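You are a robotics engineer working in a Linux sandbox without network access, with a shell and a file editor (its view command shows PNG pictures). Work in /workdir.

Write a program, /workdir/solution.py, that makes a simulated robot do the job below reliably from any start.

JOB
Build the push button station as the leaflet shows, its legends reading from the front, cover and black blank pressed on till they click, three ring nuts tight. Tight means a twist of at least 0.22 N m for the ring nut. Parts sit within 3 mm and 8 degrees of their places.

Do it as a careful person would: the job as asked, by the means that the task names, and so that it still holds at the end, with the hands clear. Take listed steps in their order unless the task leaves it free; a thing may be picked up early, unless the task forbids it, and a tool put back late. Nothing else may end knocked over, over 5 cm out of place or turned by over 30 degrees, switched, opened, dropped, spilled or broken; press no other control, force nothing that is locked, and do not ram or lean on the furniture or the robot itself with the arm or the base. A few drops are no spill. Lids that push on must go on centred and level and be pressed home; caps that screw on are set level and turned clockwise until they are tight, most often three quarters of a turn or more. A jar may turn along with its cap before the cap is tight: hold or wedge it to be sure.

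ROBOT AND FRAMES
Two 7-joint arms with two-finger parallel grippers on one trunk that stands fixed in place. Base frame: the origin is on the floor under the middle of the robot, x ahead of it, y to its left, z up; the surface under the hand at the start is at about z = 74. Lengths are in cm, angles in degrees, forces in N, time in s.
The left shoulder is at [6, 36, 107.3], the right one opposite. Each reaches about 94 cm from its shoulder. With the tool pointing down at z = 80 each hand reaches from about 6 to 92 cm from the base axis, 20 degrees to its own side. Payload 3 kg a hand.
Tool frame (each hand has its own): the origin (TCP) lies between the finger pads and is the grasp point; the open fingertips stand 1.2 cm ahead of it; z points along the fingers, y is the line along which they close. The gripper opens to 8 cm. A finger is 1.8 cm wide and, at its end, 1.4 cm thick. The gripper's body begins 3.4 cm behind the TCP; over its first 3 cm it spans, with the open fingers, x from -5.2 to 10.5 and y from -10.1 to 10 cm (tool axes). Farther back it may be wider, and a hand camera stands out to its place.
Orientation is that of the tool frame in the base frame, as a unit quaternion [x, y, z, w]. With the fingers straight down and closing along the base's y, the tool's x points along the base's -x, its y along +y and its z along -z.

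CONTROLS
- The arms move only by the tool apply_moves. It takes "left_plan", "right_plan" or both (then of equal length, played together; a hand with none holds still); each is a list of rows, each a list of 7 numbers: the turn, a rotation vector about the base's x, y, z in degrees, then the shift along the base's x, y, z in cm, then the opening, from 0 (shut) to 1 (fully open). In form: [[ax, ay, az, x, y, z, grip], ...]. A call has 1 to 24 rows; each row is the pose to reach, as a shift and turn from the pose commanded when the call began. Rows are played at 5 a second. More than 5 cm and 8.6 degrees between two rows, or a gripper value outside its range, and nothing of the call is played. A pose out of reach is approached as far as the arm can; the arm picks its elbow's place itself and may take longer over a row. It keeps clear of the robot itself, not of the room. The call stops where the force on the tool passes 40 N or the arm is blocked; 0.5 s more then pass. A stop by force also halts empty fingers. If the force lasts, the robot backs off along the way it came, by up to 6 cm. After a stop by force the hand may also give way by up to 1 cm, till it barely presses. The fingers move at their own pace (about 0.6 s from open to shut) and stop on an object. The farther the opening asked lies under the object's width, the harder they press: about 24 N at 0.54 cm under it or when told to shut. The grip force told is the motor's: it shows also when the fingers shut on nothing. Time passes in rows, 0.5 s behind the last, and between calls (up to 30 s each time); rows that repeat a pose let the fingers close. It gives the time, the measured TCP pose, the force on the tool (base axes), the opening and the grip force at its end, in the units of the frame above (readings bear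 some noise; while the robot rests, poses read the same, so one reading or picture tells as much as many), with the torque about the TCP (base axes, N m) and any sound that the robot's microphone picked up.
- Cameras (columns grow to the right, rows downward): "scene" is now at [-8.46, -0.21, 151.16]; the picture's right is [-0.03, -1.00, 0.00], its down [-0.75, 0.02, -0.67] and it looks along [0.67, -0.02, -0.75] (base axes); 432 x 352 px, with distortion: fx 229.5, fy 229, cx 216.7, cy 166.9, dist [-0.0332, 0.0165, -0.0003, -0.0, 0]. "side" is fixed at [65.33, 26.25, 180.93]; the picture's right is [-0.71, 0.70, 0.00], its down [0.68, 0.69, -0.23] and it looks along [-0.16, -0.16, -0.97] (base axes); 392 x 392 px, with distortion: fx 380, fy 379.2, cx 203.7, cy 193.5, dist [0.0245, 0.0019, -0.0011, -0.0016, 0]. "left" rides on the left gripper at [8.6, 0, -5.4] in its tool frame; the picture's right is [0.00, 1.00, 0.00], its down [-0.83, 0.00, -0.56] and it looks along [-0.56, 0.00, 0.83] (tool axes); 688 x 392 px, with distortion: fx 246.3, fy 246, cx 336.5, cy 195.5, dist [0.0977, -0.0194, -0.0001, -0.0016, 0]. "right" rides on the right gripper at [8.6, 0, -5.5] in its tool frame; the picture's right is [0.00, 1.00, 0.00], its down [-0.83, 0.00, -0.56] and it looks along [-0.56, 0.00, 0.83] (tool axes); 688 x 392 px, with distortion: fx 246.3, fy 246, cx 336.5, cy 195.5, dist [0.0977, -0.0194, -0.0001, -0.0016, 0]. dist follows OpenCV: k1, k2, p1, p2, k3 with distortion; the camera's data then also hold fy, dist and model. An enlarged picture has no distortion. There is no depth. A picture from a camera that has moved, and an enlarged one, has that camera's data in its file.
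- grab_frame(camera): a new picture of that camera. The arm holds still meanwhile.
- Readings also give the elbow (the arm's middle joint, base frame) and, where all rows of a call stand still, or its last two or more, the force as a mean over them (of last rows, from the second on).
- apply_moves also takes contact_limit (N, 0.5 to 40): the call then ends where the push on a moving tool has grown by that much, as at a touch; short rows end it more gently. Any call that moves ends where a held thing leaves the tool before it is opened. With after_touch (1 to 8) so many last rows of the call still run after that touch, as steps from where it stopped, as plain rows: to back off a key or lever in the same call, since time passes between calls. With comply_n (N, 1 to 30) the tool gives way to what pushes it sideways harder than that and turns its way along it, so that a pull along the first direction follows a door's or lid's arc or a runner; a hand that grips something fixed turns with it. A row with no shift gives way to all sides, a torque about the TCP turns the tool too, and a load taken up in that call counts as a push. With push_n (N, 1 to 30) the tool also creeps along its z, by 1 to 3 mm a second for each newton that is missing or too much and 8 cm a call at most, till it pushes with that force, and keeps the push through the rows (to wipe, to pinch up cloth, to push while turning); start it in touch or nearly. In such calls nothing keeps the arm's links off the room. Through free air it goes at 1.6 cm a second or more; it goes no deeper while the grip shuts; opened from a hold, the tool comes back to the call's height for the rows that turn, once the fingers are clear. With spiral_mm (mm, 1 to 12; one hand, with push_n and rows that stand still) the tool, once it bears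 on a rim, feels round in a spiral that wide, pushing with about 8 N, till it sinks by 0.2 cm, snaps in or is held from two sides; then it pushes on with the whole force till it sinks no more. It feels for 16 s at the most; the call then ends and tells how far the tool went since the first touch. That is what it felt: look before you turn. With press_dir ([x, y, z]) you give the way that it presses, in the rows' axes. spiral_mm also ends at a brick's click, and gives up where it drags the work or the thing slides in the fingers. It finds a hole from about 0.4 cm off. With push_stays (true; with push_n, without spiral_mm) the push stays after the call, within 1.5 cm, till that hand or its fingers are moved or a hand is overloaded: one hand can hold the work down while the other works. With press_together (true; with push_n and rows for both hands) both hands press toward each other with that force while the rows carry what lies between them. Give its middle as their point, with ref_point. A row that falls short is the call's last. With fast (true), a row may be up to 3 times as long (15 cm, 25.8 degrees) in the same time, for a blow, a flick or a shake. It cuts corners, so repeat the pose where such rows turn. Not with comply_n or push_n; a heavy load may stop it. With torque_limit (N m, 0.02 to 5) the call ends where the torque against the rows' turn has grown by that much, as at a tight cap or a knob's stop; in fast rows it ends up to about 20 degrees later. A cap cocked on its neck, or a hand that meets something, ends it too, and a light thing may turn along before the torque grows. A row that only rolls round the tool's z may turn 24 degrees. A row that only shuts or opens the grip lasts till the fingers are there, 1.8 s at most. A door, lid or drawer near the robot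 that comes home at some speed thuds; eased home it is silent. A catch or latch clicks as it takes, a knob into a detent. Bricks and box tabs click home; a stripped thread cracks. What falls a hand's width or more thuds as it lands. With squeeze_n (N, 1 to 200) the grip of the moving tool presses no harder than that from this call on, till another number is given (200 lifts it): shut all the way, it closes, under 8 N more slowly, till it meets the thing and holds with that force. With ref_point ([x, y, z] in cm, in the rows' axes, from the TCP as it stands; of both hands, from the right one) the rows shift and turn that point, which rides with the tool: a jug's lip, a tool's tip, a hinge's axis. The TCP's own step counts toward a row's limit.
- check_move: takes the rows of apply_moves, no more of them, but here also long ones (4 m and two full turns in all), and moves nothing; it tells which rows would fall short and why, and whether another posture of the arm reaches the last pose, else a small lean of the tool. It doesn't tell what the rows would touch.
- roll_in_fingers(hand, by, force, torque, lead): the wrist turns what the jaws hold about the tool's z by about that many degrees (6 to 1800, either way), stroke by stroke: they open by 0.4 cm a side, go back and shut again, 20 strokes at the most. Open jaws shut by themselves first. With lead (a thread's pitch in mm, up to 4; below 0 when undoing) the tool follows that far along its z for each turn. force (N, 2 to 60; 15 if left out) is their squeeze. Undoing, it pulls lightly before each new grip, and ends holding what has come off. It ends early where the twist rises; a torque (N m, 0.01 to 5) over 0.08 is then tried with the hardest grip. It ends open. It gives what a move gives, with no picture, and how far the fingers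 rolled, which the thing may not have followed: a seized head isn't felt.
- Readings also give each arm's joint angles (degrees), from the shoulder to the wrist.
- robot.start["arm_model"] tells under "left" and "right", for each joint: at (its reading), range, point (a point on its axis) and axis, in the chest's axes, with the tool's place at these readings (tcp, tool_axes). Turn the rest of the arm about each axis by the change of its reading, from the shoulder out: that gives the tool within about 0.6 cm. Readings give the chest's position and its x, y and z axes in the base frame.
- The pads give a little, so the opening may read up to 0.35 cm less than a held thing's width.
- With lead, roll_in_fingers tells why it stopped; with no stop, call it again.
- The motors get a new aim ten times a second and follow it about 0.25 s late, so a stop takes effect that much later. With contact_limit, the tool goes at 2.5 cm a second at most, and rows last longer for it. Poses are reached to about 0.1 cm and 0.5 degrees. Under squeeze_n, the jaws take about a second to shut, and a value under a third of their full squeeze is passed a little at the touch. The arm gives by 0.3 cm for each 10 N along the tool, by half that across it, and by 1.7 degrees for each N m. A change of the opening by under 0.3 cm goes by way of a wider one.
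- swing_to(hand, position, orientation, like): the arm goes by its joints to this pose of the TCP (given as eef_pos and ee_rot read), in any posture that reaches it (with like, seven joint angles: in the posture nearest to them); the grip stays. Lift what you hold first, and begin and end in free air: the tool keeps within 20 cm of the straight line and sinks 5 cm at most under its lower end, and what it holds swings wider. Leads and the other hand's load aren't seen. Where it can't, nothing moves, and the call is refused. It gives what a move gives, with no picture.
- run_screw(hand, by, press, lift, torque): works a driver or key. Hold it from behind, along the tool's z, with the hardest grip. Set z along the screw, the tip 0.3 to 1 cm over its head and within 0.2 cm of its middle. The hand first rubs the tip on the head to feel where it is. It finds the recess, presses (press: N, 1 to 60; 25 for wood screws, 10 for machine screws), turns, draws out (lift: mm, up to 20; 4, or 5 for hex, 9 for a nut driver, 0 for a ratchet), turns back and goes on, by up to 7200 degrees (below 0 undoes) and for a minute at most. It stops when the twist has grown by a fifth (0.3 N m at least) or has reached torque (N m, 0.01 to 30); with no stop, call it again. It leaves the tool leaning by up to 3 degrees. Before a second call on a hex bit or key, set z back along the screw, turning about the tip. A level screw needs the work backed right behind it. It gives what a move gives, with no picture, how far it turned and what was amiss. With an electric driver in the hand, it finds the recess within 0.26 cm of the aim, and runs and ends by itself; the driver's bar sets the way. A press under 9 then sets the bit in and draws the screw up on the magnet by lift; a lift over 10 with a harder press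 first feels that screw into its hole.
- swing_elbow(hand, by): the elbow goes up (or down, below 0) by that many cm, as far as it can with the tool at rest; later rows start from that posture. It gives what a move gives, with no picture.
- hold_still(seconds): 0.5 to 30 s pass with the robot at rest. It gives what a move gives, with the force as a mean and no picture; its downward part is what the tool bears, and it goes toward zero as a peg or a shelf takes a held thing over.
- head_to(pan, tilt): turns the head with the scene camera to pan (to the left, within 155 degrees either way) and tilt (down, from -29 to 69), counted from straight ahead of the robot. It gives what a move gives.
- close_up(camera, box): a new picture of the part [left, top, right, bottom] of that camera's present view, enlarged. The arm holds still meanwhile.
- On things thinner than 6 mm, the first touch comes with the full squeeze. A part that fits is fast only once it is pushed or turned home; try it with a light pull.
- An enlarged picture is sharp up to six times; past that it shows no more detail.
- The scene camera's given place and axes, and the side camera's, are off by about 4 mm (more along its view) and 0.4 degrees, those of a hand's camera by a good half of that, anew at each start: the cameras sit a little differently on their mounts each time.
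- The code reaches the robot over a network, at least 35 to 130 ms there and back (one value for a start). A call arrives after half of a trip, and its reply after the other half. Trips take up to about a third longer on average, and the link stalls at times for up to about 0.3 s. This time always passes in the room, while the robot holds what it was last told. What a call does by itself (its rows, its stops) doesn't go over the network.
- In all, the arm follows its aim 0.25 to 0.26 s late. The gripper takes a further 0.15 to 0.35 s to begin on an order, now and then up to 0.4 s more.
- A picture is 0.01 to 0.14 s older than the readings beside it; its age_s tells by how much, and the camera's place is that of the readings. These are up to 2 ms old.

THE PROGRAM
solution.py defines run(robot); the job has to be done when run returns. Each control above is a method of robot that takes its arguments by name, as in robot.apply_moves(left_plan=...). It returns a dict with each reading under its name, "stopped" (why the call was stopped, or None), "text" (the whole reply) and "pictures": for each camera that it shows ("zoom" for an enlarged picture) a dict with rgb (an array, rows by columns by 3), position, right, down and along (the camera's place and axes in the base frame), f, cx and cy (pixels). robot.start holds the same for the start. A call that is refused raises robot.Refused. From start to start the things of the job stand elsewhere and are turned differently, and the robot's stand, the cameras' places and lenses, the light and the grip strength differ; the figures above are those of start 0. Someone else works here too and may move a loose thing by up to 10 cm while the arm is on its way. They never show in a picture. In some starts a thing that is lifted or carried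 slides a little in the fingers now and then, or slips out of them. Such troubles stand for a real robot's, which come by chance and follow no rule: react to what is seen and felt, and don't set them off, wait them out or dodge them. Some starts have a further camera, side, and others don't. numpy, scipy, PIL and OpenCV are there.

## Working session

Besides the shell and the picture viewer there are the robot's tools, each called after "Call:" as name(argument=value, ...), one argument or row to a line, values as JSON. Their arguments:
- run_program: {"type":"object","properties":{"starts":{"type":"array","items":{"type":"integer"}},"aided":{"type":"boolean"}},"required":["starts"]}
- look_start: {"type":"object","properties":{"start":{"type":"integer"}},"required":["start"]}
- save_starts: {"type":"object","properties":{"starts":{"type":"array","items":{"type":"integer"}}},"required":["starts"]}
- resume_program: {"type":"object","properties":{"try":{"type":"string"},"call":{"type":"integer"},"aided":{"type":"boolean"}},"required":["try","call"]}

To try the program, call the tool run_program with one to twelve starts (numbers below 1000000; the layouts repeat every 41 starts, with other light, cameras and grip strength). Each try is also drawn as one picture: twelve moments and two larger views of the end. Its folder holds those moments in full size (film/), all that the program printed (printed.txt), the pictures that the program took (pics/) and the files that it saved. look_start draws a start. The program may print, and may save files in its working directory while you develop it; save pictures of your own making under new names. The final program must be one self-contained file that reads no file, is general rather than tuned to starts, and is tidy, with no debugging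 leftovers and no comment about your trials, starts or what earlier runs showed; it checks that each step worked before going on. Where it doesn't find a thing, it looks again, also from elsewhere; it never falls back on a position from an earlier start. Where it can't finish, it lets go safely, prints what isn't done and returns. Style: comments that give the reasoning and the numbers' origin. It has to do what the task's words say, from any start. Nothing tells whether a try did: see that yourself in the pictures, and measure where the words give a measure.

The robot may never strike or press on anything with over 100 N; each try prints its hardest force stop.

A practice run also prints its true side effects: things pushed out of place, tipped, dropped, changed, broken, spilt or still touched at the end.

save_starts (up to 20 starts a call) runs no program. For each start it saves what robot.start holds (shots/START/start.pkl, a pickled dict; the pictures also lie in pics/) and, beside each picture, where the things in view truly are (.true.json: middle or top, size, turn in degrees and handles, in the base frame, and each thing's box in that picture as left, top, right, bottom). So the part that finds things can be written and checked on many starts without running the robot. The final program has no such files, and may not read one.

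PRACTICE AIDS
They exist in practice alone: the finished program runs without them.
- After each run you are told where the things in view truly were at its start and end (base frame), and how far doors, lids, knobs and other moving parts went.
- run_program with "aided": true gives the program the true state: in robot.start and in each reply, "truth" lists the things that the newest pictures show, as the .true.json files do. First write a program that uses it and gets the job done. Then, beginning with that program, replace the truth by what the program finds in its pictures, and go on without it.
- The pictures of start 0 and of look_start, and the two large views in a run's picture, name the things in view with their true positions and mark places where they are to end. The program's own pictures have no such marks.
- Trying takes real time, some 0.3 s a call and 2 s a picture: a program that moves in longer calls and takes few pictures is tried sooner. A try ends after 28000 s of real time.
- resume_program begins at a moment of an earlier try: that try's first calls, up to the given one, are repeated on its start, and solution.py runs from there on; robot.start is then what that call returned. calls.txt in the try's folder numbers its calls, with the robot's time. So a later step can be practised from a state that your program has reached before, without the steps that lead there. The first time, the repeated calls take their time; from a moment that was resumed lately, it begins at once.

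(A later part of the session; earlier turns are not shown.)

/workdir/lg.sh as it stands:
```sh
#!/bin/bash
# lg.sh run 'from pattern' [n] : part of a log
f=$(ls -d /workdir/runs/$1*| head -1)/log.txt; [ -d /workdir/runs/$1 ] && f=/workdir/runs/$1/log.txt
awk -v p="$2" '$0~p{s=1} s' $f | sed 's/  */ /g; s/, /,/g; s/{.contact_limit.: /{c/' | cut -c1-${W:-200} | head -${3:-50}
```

```bash
cd /workdir && W=220 ./lg.sh 033_start55 'FASTEN white nut' 50
```

```text
[270 477s] FASTEN white nut right (wall 387)
[271 479s] fasten.press r 6 {'push_n': 4,'press_dir': [0,0,-1]} [47.47 1.7 81.77] y44.0 l0.4 F [2.2,-1.7,4.9] Tz -0.03 w 3.76 
[272 482s] screw.turn r 12 {'squeeze_n': 10,'torque_limit': 0.1} [47.48 1.78 81.73] y-43.1 l0.5 F [0.9,-1.8,4.4] Tz 0.06 w 3.77 g11.1 
[273 484s] screw.open r 1 [47.48 1.78 81.73] y-43.2 l0.7 F [0.0,0.5,1.3] Tz -0.01 w 5.17 
[274 488s] screw.roll_back r 16 {'torque_limit': 0.2} [47.5 1.75 81.46] y136.8 l0.5 F [-0.2,-0.6,-0.3] Tz 0.0 w 5.17 
[275 489s] roll_back.settle r 2 [47.49 1.73 81.64] y136.8 l0.5 F [-0.1,0.0,-0.2] Tz 0.0 w 5.17 
[276 491s] screw.shut r 1 {'squeeze_n': 10} [47.5 1.74 81.66] y136.8 l0.4 F [0.1,0.2,0.7] Tz 0.01 w 3.76 g12.2 
[277 496s] screw.turn r 23 {'squeeze_n': 10,'torque_limit': 0.1} [47.53 1.74 81.6 ] y-33.4 l0.3 F [0.5,1.4,0.8] Tz 0.03 w 3.76 g12.1 
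[278 497s] screw.open r 1 [47.53 1.74 81.59] y-33.4 l0.3 F [0.9,0.6,0.6] Tz -0.02 w 5.16 
[279 501s] screw.roll_back r 16 {'torque_limit': 0.2} [47.49 1.64 81.6 ] y146.6 l0.1 F [0.7,-0.3,0.2] Tz 0.02 w 5.16 
[280 502s] roll_back.settle r 2 [47.6 1.74 81.71] y146.6 l0.1 F [-0.3,0.0,-0.4] Tz 0.0 w 5.16 
[281 503s] roll_back.settle r 2 [47.47 1.74 81.61] y146.6 l0.1 F [-0.2,-0.2,-0.3] Tz 0.0 w 5.16 
[282 506s] screw.shut r 1 {'squeeze_n': 10} [47.48 1.75 81.62] y146.6 l0.1 F [0.7,0.9,-0.5] Tz 0.0 w 3.79 g12.5 
[283 511s] screw.turn r 24 {'squeeze_n': 10,'torque_limit': 0.1} [47.61 1.73 81.52] y-29.7 l0.3 F [0.0,0.1,0.1] Tz -0.01 w 3.79 g12.6 
[284 512s] screw.open r 1 [47.59 1.73 81.52] y-29.1 l0.2 F [0.0,-0.3,0.3] Tz 0.03 w 5.15 
[285 516s] screw.roll_back r 16 {'torque_limit': 0.2} [47.45 1.73 81.72] y150.7 l0.4 F [0.1,0.2,-0.2] Tz -0.05 w 5.15 
[286 518s] screw.shut r 1 {'squeeze_n': 10} [47.47 1.72 81.73] y150.7 l0.6 F [-0.1,2.3,0.2] Tz 0.03 w 3.76 g11.6 
[287 524s] screw.turn r 24 {'squeeze_n': 10,'torque_limit': 0.1} [47.63 1.76 81.64] y-25.8 l0.2 F [-0.4,1.1,3.1] Tz -0.05 w 3.76 g12.1 
[288 525s] screw.open r 1 [47.64 1.73 81.54] y-25.3 l0.4 F [-0.3,1.1,0.0] Tz 0.04 w 5.17 
[289 528s] screw.roll_back r 16 {'torque_limit': 0.2} [47.47 1.75 81.69] y109.5 l0.3 F [-0.4,-1.0,-1.3] Tz -0.03 w 5.17 
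[290 530s] screw.shut r 1 {'squeeze_n': 10} [47.49 1.76 81.7 ] y109.5 l0.3 F [3.2,0.0,0.2] Tz 0.04 w 3.76 g12.9 
[291 535s] screw.turn r 20 {'squeeze_n': 10,'torque_limit': 0.1} [47.59 1.74 81.66] y-37.1 l0.6 F [-0.9,2.5,-0.2] Tz 0.03 w 3.76 g12.9 
[292 536s] screw.open r 1 [47.59 1.74 81.68] y-37.0 l0.5 F [0.2,0.7,-0.7] Tz 0.03 w 5.15 
[293 540s] screw.roll_back r 16 {'torque_limit': 0.2} [47.52 1.76 81.63] y142.8 l0.8 F [0.2,0.0,0.3] Tz 0.0 w 5.15 
[294 541s] roll_back.settle r 2 [47.52 1.75 81.63] y142.8 l0.4 F [0.0,0.0,0.3] Tz 0.01 w 5.15 
[295 543s] screw.shut r 1 {'squeeze_n': 10} [47.52 1.76 81.63] y142.8 l0.3 F [-0.5,-0.7,-0.7] Tz -0.04 w 3.77 g12.5 
[296 549s] screw.turn r 24 {'squeeze_n': 10,'torque_limit': 0.1} [47.5 1.67 81.57] y-33.2 l0.4 F [1.6,0.5,0.3] Tz 0.02 w 3.77 g12.8 {'heard': 'pop'}
[297 550s] screw.open r 1 [47.49 1.63 81.57] y-33.1 l0.3 F [0.4,0.3,-1.3] Tz 0.0 w 5.19 
[298 554s] screw.roll_back r 16 {'torque_limit': 0.2} [47.54 1.75 81.7 ] y147.0 l0.5 F [0.1,-0.8,-0.3] Tz 0.02 w 5.19 
[299 556s] screw.shut r 1 {'squeeze_n': 10} [47.54 1.74 81.7 ] y147.0 l0.5 F [1.3,-1.1,-0.1] Tz 0.03 w 3.73 g12.0 
[300 563s] screw.turn r 24 {'squeeze_n': 10,'torque_limit': 0.1} [47.57 1.72 81.69] y6.4 l0.2 F [1.0,0.9,-0.1] Tz -0.04 w 3.73 g12.8 STOP row 20 (right hand): the torque grew by the amount asked {'heard': 'snap'}
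[301 564s] tighten.shut r 1 {'squeeze_n': 200} [47.57 1.72 81.69] y6.4 l0.3 F [-0.8,0.8,0.8] Tz 0.0 w 3.71 g41.1 
[302 565s] tighten.turn r 1 [47.57 1.72 81.69] y5.3 l0.3 F [1.0,-1.3,-0.5] Tz 0.09 w 3.71 g40.6 
[303 566s] tighten.turn r 1 [47.57 1.72 81.69] y3.9 l0.3 F [0.0,-1.0,-0.2] Tz 0.09 w 3.71 g40.5 
[304 567s] tighten.turn r 1 [47.57 1.72 81.69] y2.5 l0.3 F [0.5,0.4,0.9] Tz 0.12 w 3.71 g40.0 
[305 567s] tighten.turn r 1 [47.57 1.72 81.69] y1.0 l0.2 F [-0.6,-0.2,0.2] Tz 0.16 w 3.71 g40.7 
[306 568s] tighten.turn r 1 [47.57 1.72 81.69] y-0.5 l0.2 F [-0.5,0.4,-0.2] Tz 0.23 w 3.71 g40.6 
[307 569s] tighten.turn r 1 [47.57 1.72 81.69] y-1.9 l0.3 F [0.2,-0.2,0.4] Tz 0.2 w 3.71 g40.7 
[308 570s] tighten.turn r 1 [47.57 1.72 81.69] y-3.4 l0.2 F [-0.1,-0.5,-0.9] Tz 0.23 w 3.71 g40.6 
[309 571s] tighten.turn r 1 [47.57 1.72 81.69] y-4.9 l0.2 F [0.9,-1.1,0.0] Tz 0.25 w 3.71 g40.4 
[310 572s] tighten.turn r 1 [47.57 1.72 81.69] y-6.1 l0.2 F [-0.4,-0.4,-0.1] Tz 0.32 w 3.71 g40.5 
[311 572s] tighten.turn r 1 [47.57 1.72 81.69] y-7.6 l0.2 F [0.0,-0.4,-1.0] Tz 0.29 w 3.71 g40.6 
[312 573s] tighten.turn r 1 [47.57 1.72 81.69] y-9.4 l0.2 F [0.0,-0.2,-0.1] Tz 0.36 w 3.71 g41.0 
[313 574s] tighten.turn r 1 [47.57 1.72 81.69] y-10.6 l0.2 F [0.1,-0.5,-0.1] Tz 0.36 w 3.71 g40.9 
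[314 576s] let_go.open r 1 [47.57 1.72 81.69] y-11.3 l0.2 F [-0.1,0.2,0.2] Tz 0.0 w 5.0 
[315 578s] fasten.let_go r 5 [47.5 1.68 85.14] y-11.3 l0.2 F [0.2,0.2,-0.2] Tz 0.01 w 5.0 
[316 579s] let_go.move r 4 [47.52 1.67 88.13] y-11.3 l0.2 F [0.1,0.5,-0.5] Tz 0.01 w 5.0 
[316 579s] SITS white nut right (wall 507)
[317 579s] picture v49 tool differs [0.04 0. 0.04] 0.10
[317 579s] fit#119 see_station station v[49] q0.69 d[ 0.06 0. -0.01] r[ 0. -0. 0.38] -> [47.89 -8.02 74.89] h0.1 t0.0 err [-0.11 -0.02 -0.01] true y-90.0 t0
```

```bash
cd /workdir && cat src/b_geom.py src/c_parts.py
```

```text
# ---------------------------------------------------------------- poses

def pose(place=(0, 0, 0), turn=(0, 0, 0)):
    """Pose from a place and a rotation vector; both may be stacks."""
    place, turn = np.asarray(place, float), np.asarray(turn, float)
    T = np.tile(np.eye(4), np.broadcast_shapes(place.shape, turn.shape)[:-1] + (1, 1))
    T[..., :3, :3] = Rotation.from_rotvec(turn.reshape(-1, 3), degrees=True).as_matrix().reshape(*turn.shape, 3)
    T[..., :3, 3] = place
    return T


def spin(angle):
    return pose(turn=np.multiply.outer(angle, (0, 0, 1)))


def at(T, place):
    """The same orientation at another place."""
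    T = T.copy()
    T[..., :3, 3] = place
    return T


def raised(T, by):
    return pose((0, 0, by)) @ T


def nudged(T, x):
    """T shifted by x[:3] and turned about its own origin by x[3:6], in the outer axes."""
    x = np.asarray(x, float)
    return at(pose(turn=x[..., 3:6]) @ T, T[..., :3, 3] + x[..., :3])


def apply(T, points):
    points = np.asarray(points, float)
    shift = T[..., :3, 3] if T.ndim == 2 else T[..., None, :3, 3]
    return points @ np.swapaxes(T[..., :3, :3], -1, -2) + shift


def turn_between(A, B):
    return Rotation.from_matrix(B[:3, :3] @ A[:3, :3].T).as_rotvec(degrees=True)


def gap(A, B):
    """Distance and angle between two poses."""
    return norm(A[:3, 3] - B[:3, 3]), norm(turn_between(A, B))


def tilt(T):
    """Angle between a part's z and the vertical."""
    return np.degrees(np.arccos(np.clip(T[..., 2, 2], -1, 1)))


def heading(T):
    return np.degrees(np.arctan2(T[..., 1, 0], T[..., 0, 0]))


def wrapped(angle):
    return (angle + 180) % 360 - 180


def upright(T):
    """T turned about its origin, by the shortest way, till its z points up."""
    return nudged(T, (0, 0, 0, *unit(np.cross(T[:3, 2], (0, 0, 1))) * tilt(T)))


def unit(v):
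    return v / np.maximum(norm(v, axis=-1, keepdims=True), 1e-9)


norm, inv = np.linalg.norm, np.linalg.inv
DOWN = pose(turn=(0, 180, 0))       # fingers down, closing along y, camera on the robot's side


# ---------------------------------------------------------------- shapes

def polygon(across, sides=32):
    """Regular outline, `across` wide over its flats; 32 sides stand for a circle."""
    angle = (np.arange(sides) + 0.5) * 2 * np.pi / sides
    return np.c_[np.cos(angle), np.sin(angle)] * across / 2 / np.cos(np.pi / sides)


def rectangle(deep, wide, radius=0.0):
    corners = np.array([(1, 1), (-1, 1), (-1, -1), (1, -1)]) * (deep / 2 - radius, wide / 2 - radius)
    if not radius:
        return corners
    angle = np.radians(90 * np.arange(4)[:, None] + np.linspace(0, 90, 4))
    return (corners[:, None] + radius * np.stack([np.cos(angle), np.sin(angle)], -1)).reshape(-1, 2)


class Prism:
    """A convex outline (anticlockwise) drawn up from z0 to z1, less the prisms in `cuts`."""

    def __init__(self, outline, z0, z1, paint=None, cuts=(), rims=(True, True)):
        self.outline, self.z0, self.z1 = outline, z0, z1
        self.paint, self.cuts, self.rims = paint, cuts, rims
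        self.sides = np.roll(outline, -1, 0) - outline
        self.outward = np.c_[unit(self.sides)[:, ::-1] * (1, -1), np.zeros(len(outline))]
        self.normals = np.r_[self.outward, [(0, 0, 1), (0, 0, -1)]]
        self.offsets = np.r_[(self.outward[:, :2] * outline).sum(1), z1, -z0]

    def shifted(self, by):
        return Prism(self.outline + by[:2], self.z0 + by[2], self.z1 + by[2], self.paint,
                     [cut.shifted(by) for cut in self.cuts], self.rims)

    def distance(self, points):
        """Signed distance, a little too short off the corners."""
        d = (points @ self.normals.T - self.offsets).max(-1)
        for cut in self.cuts:
            d = np.maximum(d, -cut.distance(points) + 1e-3)
        return d

    def span(self, origins, rays):
        rate = rays @ self.normals.T + 1e-12
        t = (self.offsets - origins @ self.normals.T) / rate
        return np.where(rate < 0, t, 0).max(1), np.where(rate > 0, t, 1e9).min(1)

    def blocks(self, origins, rays):
        enter, leave = self.span(origins, rays)
        blocked = (leave - enter > 0.02) & (leave > 0.06)
        for cut in self.cuts:
            first, last = cut.span(origins, rays)
            blocked &= ~((first < enter + 0.03) & (last > leave - 0.03))
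        return blocked

    def around(self, step):
        """Points along the outline, and the side that each lies on."""
        counts = np.maximum(1, np.round(norm(self.sides, axis=1) / step)).astype(int)
        side = np.repeat(np.arange(len(counts)), counts)
        share = np.concatenate([(np.arange(n) + 0.5) / n for n in counts])
        return self.outline[side] + share[:, None] * self.sides[side], side, counts

    @cached_property
    def frame(self):
        """Points along both rims."""
        xy = np.r_[self.outline, self.around(4)[0]]
        return np.concatenate([np.c_[xy, np.full(len(xy), z)] for z in (self.z0, self.z1)])

    def edges(self, step):
        """Rows of point, direction and, for a smooth side, the normals that meet there."""
        rows = []
        xy, side, _ = self.around(step)
        for z, seen in zip((self.z0, self.z1), self.rims):
            if seen:
                rows.append(np.c_[xy, np.full(len(xy), z), unit(self.sides)[side], np.zeros((len(xy), 7))])
        before = np.roll(self.outward, 1, 0)
        smooth = ((before * self.outward).sum(1) > 0.8)[:, None]
        for z in np.arange(self.z0 + step / 2, self.z1 - step / 4, step) if all(self.rims) else ():
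            rows.append(np.c_[self.outline, np.tile((z, 0, 0, 1), (len(before), 1)),
                              before * smooth, self.outward * smooth])
        return np.concatenate([np.zeros((0, 12))] + rows + [cut.edges(step) for cut in self.cuts])

    def skin(self, step):
        """Rows of point, normal and area that cover the surface."""
        xy, side, counts = self.around(step)
        levels = max(1, round((self.z1 - self.z0) / step))
        height = (self.z1 - self.z0) / levels
        area = (norm(self.sides, axis=1) / counts)[side] * height
        every = max(1, int(step * height / area.mean()))
        rows = [np.c_[xy, np.full(len(xy), self.z0 + (k + 0.5) * height), self.outward[side], area * every][::every]
                for k in range(levels)]
        low, size = self.outline.min(0), np.ptp(self.outline, axis=0)
        n = np.maximum(1, np.round(size / step * (1.5 if self.cuts else 1))).astype(int)
        grid = low + (np.indices(n).reshape(2, -1).T + 0.5) * size / n
        for z, up in ((self.z1, 1), (self.z0, -1)):
            face = np.c_[grid, np.tile((z, 0, 0, up, np.prod(size / n)), (len(grid), 1))]
            rows.append(face[self.distance(face[:, :3] - (0, 0, 0.01 * up)) < 0])
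        return np.concatenate(rows)


class Shape:
    """A part made of prisms. Its origin is the middle of its foot, x points to the back."""

    def __init__(self, kind, prisms, edge_step=0.2, skin_step=0.7):
        self.kind, self.prisms = kind, prisms
        self.edges = np.concatenate([p.edges(edge_step) for p in prisms])
        skins = [p.skin(skin_step) for p in prisms]
        self.skin = np.concatenate(skins)
        self.paint = np.repeat([p.paint for p in prisms], [len(s) for s in skins])
        self.corners = np.concatenate([np.c_[p.outline, np.full(len(p.outline), z)]
                                       for p in prisms for z in (p.z0, p.z1)])
        self.points = np.r_[self.skin[:, :3], self.edges[::len(self.edges) // 200 + 1, :3]]
        self.middle = (self.corners.min(0) + self.corners.max(0)) / 2
        self.radius = norm(self.corners - self.middle, axis=1).max()

    def distance(self, points):
        return np.min([p.distance(points) for p in self.prisms], axis=0)

    def lowest(self, T):
        return (T[..., 2, :3] @ self.corners.T).min(-1) + T[..., 2, 3]

    @cached_property
    def fine_skin(self):
        skin = np.concatenate([p.skin(0.25) for p in self.prisms])
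        return np.concatenate([rows[self.distance(rows[:, :3]) > -0.01] for rows in np.array_split(skin, 10)])

    @cached_property
    def over(self):
        """Turns the shape upside down where it is."""
        return pose(self.middle, (180, 0, 0)) @ pose(-self.middle)

    def hides(self, points, rays):
        along = np.maximum(((self.middle - points) * rays).sum(1), 0)
        hidden = norm(points + along[:, None] * rays - self.middle, axis=1) < self.radius
        hidden[hidden] = np.any([p.blocks(points[hidden], rays[hidden]) for p in self.prisms], axis=0)
        return hidden


# ---------------------------------------------------------------- the kit
# Sizes were measured in close pictures of the parts and with the fingers.

TABLE, BOARD = 74.0, 74.9                       # heights of the table and of the kit board on it
RAILS = {'cover': 0.8, 'plate': 0.9}            # heights of the rails that these lie on
COLOURS = ('white', 'green', 'red')             # the leaflet's order, from the gland end
HOLES = [(-0.4, y) for y in (9.78, 3.26, -3.26, -9.78)]     # the last is the blank's
TOP, FOOT = (False, True), (True, False)        # which rim of a prism shows as an edge


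def operator_shape(colour):
    """Contact block, coloured band, flange, threaded barrel, bezel and cap."""
    return Shape('operator', [
        Prism(rectangle(3.52, 3.52), 0, 2.1, 'black'), Prism(rectangle(3.38, 3.38, 0.3), 2.1, 3.21, colour),
        Prism(rectangle(3.77, 3.77, 0.3), 3.21, 3.64, 'metal'), Prism(polygon(2.98), 3.64, 5.82, 'metal'),
        Prism(polygon(2.83), 5.82, 6.04, 'metal', rims=TOP), Prism(polygon(2.4), 6.04, 6.64, colour),
        Prism(polygon(2.2), 6.64, 6.8, colour, rims=TOP)])


def plate_shape(colour):
    """The hole lies toward the front, the legend behind it."""
    hole = Prism(polygon(3.12) + (-0.6, 0), 0, 0.28)
    return Shape('plate', [Prism(rectangle(5.11, 4.4, 0.3), 0, 0.28, colour, [hole])], skin_step=0.5)


# The tub, its cable gland, its fixing lugs and a socket for each operator.
BOX = Shape('box', [Prism(rectangle(5.54, 26.98), -0.05, 3.8, 'blue', [Prism(rectangle(5.08, 26.3), 0.64, 3.8)]),
                    Prism(rectangle(2.2, 1.9) + (0, 14.45), 0.9, 3.1, 'gold', rims=(False, False))]
            + [Prism(rectangle(7.2, 1.8) + (0, y), 0, 0.35, 'blue', rims=(False, False)) for y in (10, -10)]
            + [Prism(rectangle(4.26, 4.26) + hole, 0.64, 1.71, 'blue',
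                     [Prism(rectangle(3.78, 3.78) + hole, 0.64, 1.71, rims=FOOT)]) for hole in HOLES[:3]], 0.4, 1.2)
COVER = Shape('cover', [Prism(rectangle(5.59, 27), 0.49, 1.45, 'white',
                              [Prism(polygon(3.12) + hole, 0.49, 1.45, rims=TOP) for hole in HOLES])], 0.4, 1.0)
NUT = Shape('nut', [Prism(polygon(3.8, 8), 0, 0.88, 'mirror', [Prism(polygon(3.1), 0, 0.88, rims=FOOT)]),
                    Prism(polygon(3.61, 8), 0.88, 1, 'mirror', [Prism(polygon(3.1), 0.88, 1, rims=TOP)], TOP)],
            0.15, 0.4)
BLANK = Shape('blank', [Prism(polygon(2.98), 0, 0.72, 'black'), Prism(polygon(3.8), 0.72, 1.52, 'black'),
                        Prism(polygon(3.5), 1.52, 1.72, 'black', rims=TOP)])
LEAFLET = Shape('leaflet', [Prism(rectangle(29.7, 42), 0, 0.1, 'print')], 0.8, 1.5)

# The parts in the leaflet's order: name, shape and seat in the box's frame.
STATIONS = list(zip(COLOURS, HOLES))
STEPS = ([(c + ' operator', operator_shape(c), (x, y, 0.62)) for c, (x, y) in STATIONS]
         + [('cover', COVER, (0, 0, 3.4))]
         + [(c + ' plate', plate_shape(c), (x + 0.6, y, 4.87)) for c, (x, y) in STATIONS]
         + [(c + ' nut', NUT, (x, y, 5.15)) for c, (x, y) in STATIONS]
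         + [('blank', BLANK, (*HOLES[3], 4.13))])
SHAPES = {'leaflet': LEAFLET, 'box': BOX, **{name: shape for name, shape, _ in STEPS}}
SEATS = {name: pose(seat) for name, _, seat in STEPS}

# turns: in how many ways it fits its seat. slant: the most that the fingers may lean there. Heights
# over the seat: hover, where the camera sees past the part; entry, where the close fit begins;
# stop, how far it goes down in the fingers. tilts: let go at these, it still falls onto its foot.
Handling = namedtuple('Handling', 'turns slant hover entry stop tilts')
HANDLING = {'operator': Handling(4, 30, 6.0, 1.1, 0.0, (10,)), 'cover': Handling(1, 0, 5.5, 2.3, 0.0, (20, 45)),
            'plate': Handling(1, 20, 5.5, 1.8, 0.7, (25, 50)), 'nut': Handling(8, 0, 5.3, 1.5, 0.45, (20, 45)),
            'blank': Handling(12, 0, 4.0, 0.75, 0.0, (15, 30))}

# Ways to hold a part: turns, slants, width, and the height of the fingertips' lowest corner. That
# stays over an operator's flange and over the underside of cover, nut and blank's head. It reaches
# past a plate, unless that lies flat on the bench. A slant gains reach, keeps the gripper's body
# off a tall neighbour, and stands a lying operator up.
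HOLDS = {'operator': [(range(0, 360, 30), (15, 30, 45, 55, 70, 90, 115), 2.98, 3.89)],
         'cover': [((90, 270), (), 5.59, 0.6)],
         'plate': [((0, 180), (20, 35), 4.4, -0.45), ((0, 180), (20, 35), 4.4, 0.04), ((90, 270), (20, 35), 5.11, 0.04)],
         'nut': [(range(0, 360, 45), (20, 35), 3.8, 0.18)],
         'blank': [(range(0, 360, 30), (20, 35), 3.8, 0.9)]}
LEVER = 4.0         # held farther from its middle, the cover (2.4 N) droops in the fingers
Holds = namedtuple('Holds', 'poses widths prices')      # tool poses in the part's frame


def grasps(shape):
    """The ways to hold a part that leave its pose in the fingers well defined."""
    turn, slant, width, tips, rank = np.array([(turn, slant, width, tips, rank)
                                               for rank, (turns, slants, width, tips) in enumerate(HOLDS[shape.kind])
                                               for turn in turns for slant in (0, *slants, *np.negative(slants))]).T
    height = tips + 1.2 * np.maximum(np.cos(np.radians(slant)), 0) + 0.9 * abs(np.sin(np.radians(slant)))
    price = abs(slant) / 15 + 5 * rank + 0.5 * (turn % 90 > 0) * (shape.kind == 'operator')
    return Holds(spin(turn) @ pose(np.outer(height, (0, 0, 1)), np.outer(slant, (0, 1, 0))) @ DOWN, width, price)


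@lru_cache(None)
def pinches(shape):
    """Holds from any side, off the middle and shallow: good enough to move a part that lies badly."""
    turns = sorted({turn for turns, *_ in HOLDS[shape.kind] for turn in turns})
    axes = np.r_[spin(turns), pose(turn=[(90, 0, 0), (-90, 0, 0)])]
    found = []
    for R in (axes[:, None] @ pose(turn=np.outer(range(0, 360, 15), (0, 1, 0)))).reshape(-1, 4, 4):
        local = (shape.fine_skin[:, :3] - shape.middle) @ R[:3, :3]
        facing = shape.fine_skin[:, 3:6] @ R[:3, 1]
        for x in np.linspace(-1, 1, 5) * min(0.7 * abs(local[:, 0]).max(), LEVER):
            strip = abs(local[:, 0] - x) < 0.9
            (_, y, z), normal = local[strip].T, facing[strip]
            for tips in np.r_[z.max() + 0.45, np.arange(z.max() - 0.04, z.min() + 0.3, -0.45)]:
                pad = (z < tips - 0.05) & (z > tips - 2.1)
                if not pad.any() or np.ptp(y[z < tips]) > min(np.ptp(y[pad]) + 0.2, 6.5) or z.min() < tips - 4.4:
                    continue
                # Both pads have to meet a face that is square to them, and opposite each other.
                faces = [pad & (side * y > (side * y[pad]).max() - 0.06) & (side * normal > 0.95) for side in (1, -1)]
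                if all(face.any() for face in faces):
                    a, b = (local[strip][face][:, ::2].mean(0) for face in faces)
                    if norm(a - b) < 0.4:
                        tool = pose(shape.middle) @ R @ pose((x, (y[pad].max() + y[pad].min()) / 2, tips - 1.2))
                        bite = tips - z[faces[0]].min()
                        found.append((tool, np.ptp(y[pad]), 5 * norm(a) / shape.radius + 6 * max(0.7 - bite, 0)
                                      + 3 * abs(a[0] - x) + 3 * max(tips - z[faces[0]].max() - 1, 0)))
    # One finger also fits into a hole, where the edges of its pad bear 1.27 cm from the middle.
    body = shape.prisms[0]
    thick = body.z1 - body.z0
    for hole, turn in product(body.cuts, turns):
        x, y = hole.outline.mean(0) @ spin(turn)[:2, :2]
        outer, inner = (body.outline @ spin(turn)[:2, 1]).max(), y + 1.27
        if outer - inner < 3 and np.hypot(x, y) < LEVER:
            wall = spin(turn) @ pose((x, (outer + inner) / 2, body.z0 + thick / 2))
            found += [(wall @ pose(turn=(0, flip, 0)) @ at(DOWN, (0, 0, 1.2 - thick / 3)) @ spin(roll), outer - inner, 3)
                      for flip, roll in product((0, 180), repeat=2)]
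    return Holds(*map(np.array, zip(*found)))


@lru_cache(None)
def station_shape(built):
    """The box with the named parts in their seats."""
    prisms = [prism.shifted(SEATS[name][:3, 3]) for name in built for prism in SHAPES[name].prisms]
    return Shape('box', BOX.prisms + prisms, 0.4, 1.2) if built else BOX


@lru_cache(None)
def fingers(opening):
    """The two fingers in the tool frame: 1.8 wide, 1.4 thick at the end, stouter behind it."""
    return Shape('hand', [Prism(rectangle(wide, thick) + (0, side * (opening / 2 + inset + thick / 2)), z0, z1)
                          for side in (1, -1)
                          for wide, thick, inset, z0, z1 in ((1.8, 1.4, 0, -0.9, 1.2), (2, 2.2, 0.2, -3.4, -0.9))], 2, 2)


# The gripper's body, its camera on a bracket and the wrist, in the tool frame, from pictures of them.
HAND = Shape('hand', [Prism(rectangle(5, 20.6, 1), -6, -3.4), Prism(rectangle(6.6, 20.6, 1.5), -11, -6),
                      Prism(rectangle(4.4, 3.6) + (8.7, 0), -9, -4.2), Prism(rectangle(5, 2) + (5.5, 0), -11, -7),
                      Prism(rectangle(11, 20.6, 4), -15, -11), Prism(polygon(16, 12), -28, -15)], 3, 3)
```

```bash
cd /workdir && cat src/d_vision.py
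```

```text
# ---------------------------------------------------------------- pictures

PLAN = np.stack(np.meshgrid(np.arange(16, 100, 0.5), np.arange(-72, 56, 0.5), indexing='ij'), -1)     # the bench from above
PRINT = 0.25        # contrast of lettering, in the root of the grey value


def plan_cells(points):
    cells = np.clip((points[..., :2] - PLAN[0, 0]) * 2 + 0.5, 0, np.array(PLAN.shape[:2]) - 1).astype(int)
    return cells[..., 0], cells[..., 1]


def on_plan(image, points):
    """The values of a map laid out like PLAN at these points."""
    return image[plan_cells(points)]


class View:
    """An enlarged (hence undistorted) picture and the pose of the camera that took it."""

    def __init__(self, picture, correction=np.eye(4)):
        self.rgb, self.f = np.asarray(picture['rgb']), picture['f']
        self.centre = np.array([picture['cx'], picture['cy']])
        self.given = camera_pose(picture)
        self.camera = self.given @ correction
        # The root evens out the contrast of edges in shadow and in light.
        self.tone = cv2.GaussianBlur(np.sqrt(self.rgb.astype(np.float32)), (0, 0), 0.8)
        self.hand = []              # (shape, pose) of the fingers and what they hold, if they are in view
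        self.blockers = []          # and of all that may stand in the way

    def pixels(self, local):
        return self.centre + self.f * local[..., :2] / np.maximum(local[..., 2:], 1e-3)

    def project(self, points):
        return self.pixels(apply(inv(self.camera), points))

    def inside(self, uv, margin=0):
        return ((uv >= margin) & (uv <= np.array(self.rgb.shape[1::-1]) - 1 - margin)).all(-1)

    def on_level(self, uv, z):
        """Where the rays through these pixels meet the height z."""
        uv = np.asarray(uv, float)
        rays = np.concatenate([(uv - self.centre) / self.f, np.ones(uv.shape[:-1] + (1,))], -1) @ self.camera[:3, :3].T
        return self.camera[:3, 3] + rays * (z - self.camera[2, 3]) / np.minimum(rays[..., 2:], -1e-3)

    def plan(self, image, z):
        """A map of this picture as seen from above, were all that it shows at the height z."""
        uv = self.project(np.dstack([PLAN, np.full(PLAN.shape[:2], z)]))
        return sample(image, uv) * self.inside(uv)

    def outlines(self, things):
        """The paint and the pixels of each prism of these (shape, pose), from the lowest up."""
        solids = [(prism.paint, apply(T, prism.frame)) for shape, T in things for prism in shape.prisms]
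        for paint, frame in sorted(solids, key=lambda solid: solid[1][:, 2].max()):
            local = apply(inv(self.camera), frame)
            uv = np.round(self.pixels(local[local[:, 2] > 1])).astype(np.int32)
            if len(uv):
                yield paint, cv2.fillConvexPoly(np.zeros(self.rgb.shape[:2], np.uint8), cv2.convexHull(uv), 1) > 0

    def covered(self, things):
        """The pixels that these (shape, pose) take up."""
        mask = np.zeros(self.rgb.shape[:2], np.uint8)
        for _, pixels in self.outlines(things):
            mask |= pixels
        return cv2.dilate(mask, np.ones((3, 3))) > 0

    def hidden(self, points):
        rays = unit(self.camera[:3, 3] - points)
        hidden = np.zeros(len(points), bool)
        for shape, T in self.blockers:
            hidden |= shape.hides(apply(inv(T), points), rays @ T[:3, :3])
        return hidden

    @cached_property
    def paints(self):
        return paint_maps(self)

    @cached_property
    def bench(self):
        """1 within the outline of the table top."""
        grid = np.moveaxis(np.mgrid[:len(self.rgb):2, :self.rgb.shape[1]:2][::-1], 0, -1)
        ground = (self.paints['ground'][::2, ::2] > 0.5) & in_bounds(self.on_level(grid, TABLE))
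        ground = ndimage.binary_opening(ground, np.ones((4, 4)))
        labels, _ = ndimage.label(ground)
        sizes = np.bincount(labels.ravel(), ground.ravel())
        mask = np.zeros(self.rgb.shape[:2], np.float32)
        if ground.any():
            cv2.fillConvexPoly(mask, cv2.convexHull(grid[(sizes > 0.05 * sizes.max())[labels]].astype(np.int32)), 1)
        return mask


def in_bounds(points):
    """Whether points lie on the part of the bench that the arms can work on."""
    return ((points[..., :2] > (20, -68)) & (points[..., :2] < (92, 52))).all(-1)


def camera_pose(picture):
    T = pose(picture['position'])
    T[:3, :3] = Rotation.from_matrix(np.c_[picture['right'], picture['down'], picture['along']]).as_matrix()
    return T


def sample(image, uv):
    uv = uv.astype(np.float32)
    return cv2.remap(image, uv[..., 0], uv[..., 1], cv2.INTER_LINEAR, borderMode=cv2.BORDER_REPLICATE)


def paint_maps(view):
    """For each paint, how much each pixel looks like it (0 to 1).

    Hue is log(R/G), log(B/G). Hue and brightness are counted from those of the
    kit board, found anew in each picture, so cast and exposure drop out.
    """
    logs = np.log(cv2.GaussianBlur(view.rgb.astype(np.float32), (0, 0), 0.7) + 6)
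    hue, light = logs[..., ::2] - logs[..., 1:2], logs.mean(-1)
    grid = np.moveaxis(np.indices(light.shape)[::-1, ::4, ::4], 0, -1)
    usable = in_bounds(view.on_level(grid, TABLE)) & ((view.rgb.max(-1) < 248) & (light > 4))[::4, ::4]
    hues, lights = hue[::4, ::4][usable], light[::4, ::4][usable]
    # Board and table vote for the board's hue; casts stay within about 0.06 of the usual one.
    votes = np.r_[hues, hues - (0.30, -0.14)] - (-0.18, -0.135)
    bins = np.arange(-0.2, 0.21, 0.01)
    middles = np.stack(np.meshgrid(bins[1:] - 0.005, bins[1:] - 0.005, indexing='ij'), -1)
    tally = ndimage.gaussian_filter(np.histogram2d(*votes.T, (bins, bins))[0], 2) + 1e-6
    best = middles.reshape(-1, 2)[(tally * np.exp(-(middles ** 2).sum(-1) / 2 / 0.06 ** 2)).argmax()]
    voters = np.r_[lights, lights - 0.12][norm(votes - best, axis=1) < 0.05]
    r, b = np.moveaxis(hue - np.float32(best + (-0.18, -0.135)), -1, 0)
    light = light - (np.median(voters) if len(voters) else 5.0)
    # A nut mirrors the board, and shows only as darker or lighter than the 7 cm around it.
    window = min(int(view.f * 3.5 / (1.3 * (view.camera[2, 3] - TABLE))), 120) * 2 + 1
    around = cv2.medianBlur(np.clip(light * 60 + 150, 0, 255).astype(np.uint8), window) / np.float32(60) - 2.5

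    def above(x, limit, soft):
        return np.clip((x - limit) / soft + 0.5, 0, 1).astype(np.float32)

    def near(hue_r, hue_b, reach):
        return above(-np.hypot(r - hue_r, b - hue_b), -reach, 0.06)

    grey, black = near(0.17, 0.09, 0.125), above(-light, 0.75, 0.3)
    maps = {'board': near(0, 0, 0.075) * (1 - black), 'wood': near(0.32, -0.16, 0.12) * (1 - black),
            'red': above(r, 0.55, 0.2) * above(b, -0.2, 0.15), 'green': above(-r - b, 0.27, 0.15),
            'gold': cv2.dilate(above(-b, 0.36, 0.15) * above(r, 0.1, 0.1), np.ones((5, 5))),
            'blue': above(b - r, 0.09, 0.08) * above(b, 0.04, 0.06) * above(-light, 0.0, 0.3),
            'white': grey * above(light, -0.3, 0.4), 'black': black * near(0.3, -0.05, 0.38),
            'metal': near(0.13, 0.06, 0.105) * above(light, -1.2, 0.4)}
    shaded = above(abs(around - light), 0.15, 0.15)
    maps['ground'] = np.maximum(maps['board'], maps['wood'])
    maps['mirror'] = np.maximum(shaded * near(0.1, 0, 0.22) * above(light, -1.3, 0.3), maps['metal'])
    maps['print'] = 1 - maps['ground']
    maps['bare'] = maps['ground'] * (1 - shaded)
    return maps


# ---------------------------------------------------------------- measuring by edges

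def visible_edges(shape, T, view):
    """The edge points of the shape at T that the view can show, and their directions."""
    eye = apply(inv(T), view.camera[:3, 3])
    rays = unit(eye - shape.edges[:, :3])
    # A smooth side shows an edge only where it turns away from the eye.
    rows = shape.edges[(rays * shape.edges[:, 6:9]).sum(1) * (rays * shape.edges[:, 9:]).sum(1) <= 0]
    rows = rows[view.inside(view.project(apply(T, rows[:, :3])), 4)]
    rows = rows[~shape.hides(rows[:, :3], unit(eye - rows[:, :3]))]
    return rows[~view.hidden(apply(T, rows[:, :3])), :6]


def edge_peaks(view, uv, across, reach):
    """Edges met on a line across each point: their offsets (px) and strengths (0 to 1)."""
    steps = np.arange(-reach - 2, reach + 3)
    line = uv[:, None] + steps[:, None] * across[:, None]
    along = across[:, None, ::-1] * (1, -1)
    profile = sum(sample(view.tone, line + k * along) for k in (-2, 0, 2)) / 3
    slope = norm(profile[:, 2:] - profile[:, :-2], axis=-1) * view.inside(line[:, 1:-1], 2)
    left, mid, right = slope[:, :-2], slope[:, 1:-1], slope[:, 2:]
    offsets = steps[2:-2] + np.clip((right - left) / np.maximum(2 * (2 * mid - left - right), 1e-6), -0.5, 0.5)
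    return offsets, ((mid > left) & (mid >= right)) * mid ** 2 / (mid ** 2 + 0.6 ** 2)


def align(shape, views, places, spread, rounds=((150, 1.0), (30, 0.3), (1, 0.1))):
    """Lays the shape's edges on those in the views; gives the best x and the share of edges met.

    places(x, view) gives the poses of the shape and of the camera; x is 0 with
    standard deviations `spread` beforehand. An edge easily settles on its
    neighbour, so each round descends from many starts and keeps the best.
    """
    rng = np.random.default_rng(0)
    spread = np.asarray(spread, float)
    free = np.eye(len(spread)) * spread
    best, quality = np.zeros(len(spread)), 0.0      # in units of the spread

    def seen(u, view, points):
        T, camera = places(u * spread, view)
        return view.pixels(apply(inv(camera) @ T, points))

    for starts, scatter in rounds:
        lines = []
        for view in views:
            rows = visible_edges(shape, places(best * spread, view)[0], view)
            rows = rows[rng.permutation(len(rows))[:500]]
            uv = seen(best, view, rows[:, :3])
            across = unit(seen(best, view, rows[:, :3] + 0.01 * rows[:, 3:]) - uv)[:, ::-1] * (1, -1)
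            rates = np.stack([((seen(best + 0.01 * e, view, rows[:, :3]) - uv) * across).sum(1) * 100
                              for e in np.eye(len(free))], 1)
            if len(rows):
                lines.append((view, uv, across, rates))
        if sum(len(line[1]) for line in lines) < 25:
            return best * spread, 0.0
        J = np.concatenate([line[3] for line in lines])
        reach = int(np.clip(2.5 * scatter * np.median(norm(J, axis=1)) + 4, 6, 70))
        offsets, strengths = map(np.concatenate, zip(*[edge_peaks(*line[:3], reach) for line in lines]))
        row = np.arange(len(J))
        squares = (J[:, :, None] * J[:, None]).reshape(len(J), -1)
        trust = 150 * len(lines) / len(J)           # neighbouring points don't err independently
        step = rng.normal(size=(starts, len(free))) * scatter
        step[0] = 0
        for width in np.geomspace(max(reach / 7, 1.5), 1.0, 4):
            # For each offset, the edge that pulls hardest on a point there.
            pull, target = np.zeros_like(strengths), np.zeros_like(offsets)
            for k in range(-int(2.5 * width), int(2.5 * width) + 1):
                this = np.roll(strengths, k, 1) * np.exp(-k * k / 2 / width ** 2)
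                target, pull = np.where(this > pull, np.roll(offsets, k, 1), target), np.maximum(this, pull)
            for _ in range(4):
                moved = step @ J.T
                column = np.clip(np.round(moved).astype(int) + reach, 0, 2 * reach)
                aim = target[row, column]
                weight = strengths[row, np.clip(np.round(aim).astype(int) + reach, 0, 2 * reach)]
                weight = weight * (pull[row, column] > 0) * np.exp(-(aim - moved) ** 2 / 2 / width ** 2)
                merit = trust * weight.sum(1) - 0.5 * ((best + step) ** 2).sum(1)
                H = (weight @ squares).reshape(starts, len(free), -1) * trust / width ** 2 + np.eye(len(free))
                step = np.linalg.solve(H, ((weight * aim) @ J * trust / width ** 2 - best)[..., None])[..., 0]
        winner = merit.argmax()
        best, quality = best + step[winner], weight[winner].mean()
    return best * spread, quality


def measure(shape, T, views, spread, axes=np.eye(4)):
    """The shape's pose near T, free by `spread` (3 shifts, 3 turns) in the given axes."""
    start = inv(axes) @ T @ pose(shape.middle)

    def moved(x):
        return axes @ nudged(start, x) @ pose(-shape.middle)

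    x, quality = align(shape, views, lambda x, view: (moved(x), view.camera), spread)
    return moved(x), quality


def by_legend(shape, T, views):
    """A plate has the same edges either way up; turns T over if the print says so."""
    zone = apply(T, np.mgrid[1.3:2.3:0.04, -1.7:1.7:0.04, 0.14:0.2].reshape(3, -1).T)
    votes = 0
    for view in views:
        uv, eye = view.project(zone), view.camera[:3, 3] - zone.mean(0)
        shown, facing = view.inside(uv) & ~view.hidden(zone), unit(eye) @ T[:3, 2]
        tone = view.tone.mean(-1)
        detail = sample(tone - cv2.GaussianBlur(tone, (0, 0), 0.2 * view.f / norm(eye)), uv[None])[0]
        if shown.mean() > 0.3:
            votes += shown.mean() * facing ** 3 * view.f / norm(eye) * np.clip(np.percentile(abs(detail[shown]), 70) - PRINT, -PRINT, PRINT)
    return T if votes >= 0 else T @ shape.over


def stitched(wide, tiles):
    """One sharp picture from enlargements taken from the same place; `wide` fills the gaps."""
    f = 680.0
    height, width = np.array(wide['rgb'].shape[:2]) * f / wide['f']
    out = dict(wide, f=f, cx=wide['cx'] * f / wide['f'], cy=wide['cy'] * f / wide['f'])
    rays = (np.moveaxis(np.indices((int(height), int(width)), np.float32)[::-1], 0, -1) - np.float32([out['cx'], out['cy']])) / f
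    total, weights = 0, 0
    for picture in [wide] + tiles:
        uv = rays * picture['f'] + np.float32([picture['cx'], picture['cy']])
        margin = np.minimum(uv, np.float32(picture['rgb'].shape[1::-1]) - 1 - uv).min(-1)
        weight = np.float32(0.01) if picture is wide else np.clip(margin, 0, 15)[..., None]
        total, weights = total + weight * sample(picture['rgb'], uv), weights + weight
    return dict(out, rgb=(total / weights).astype(np.uint8))
```

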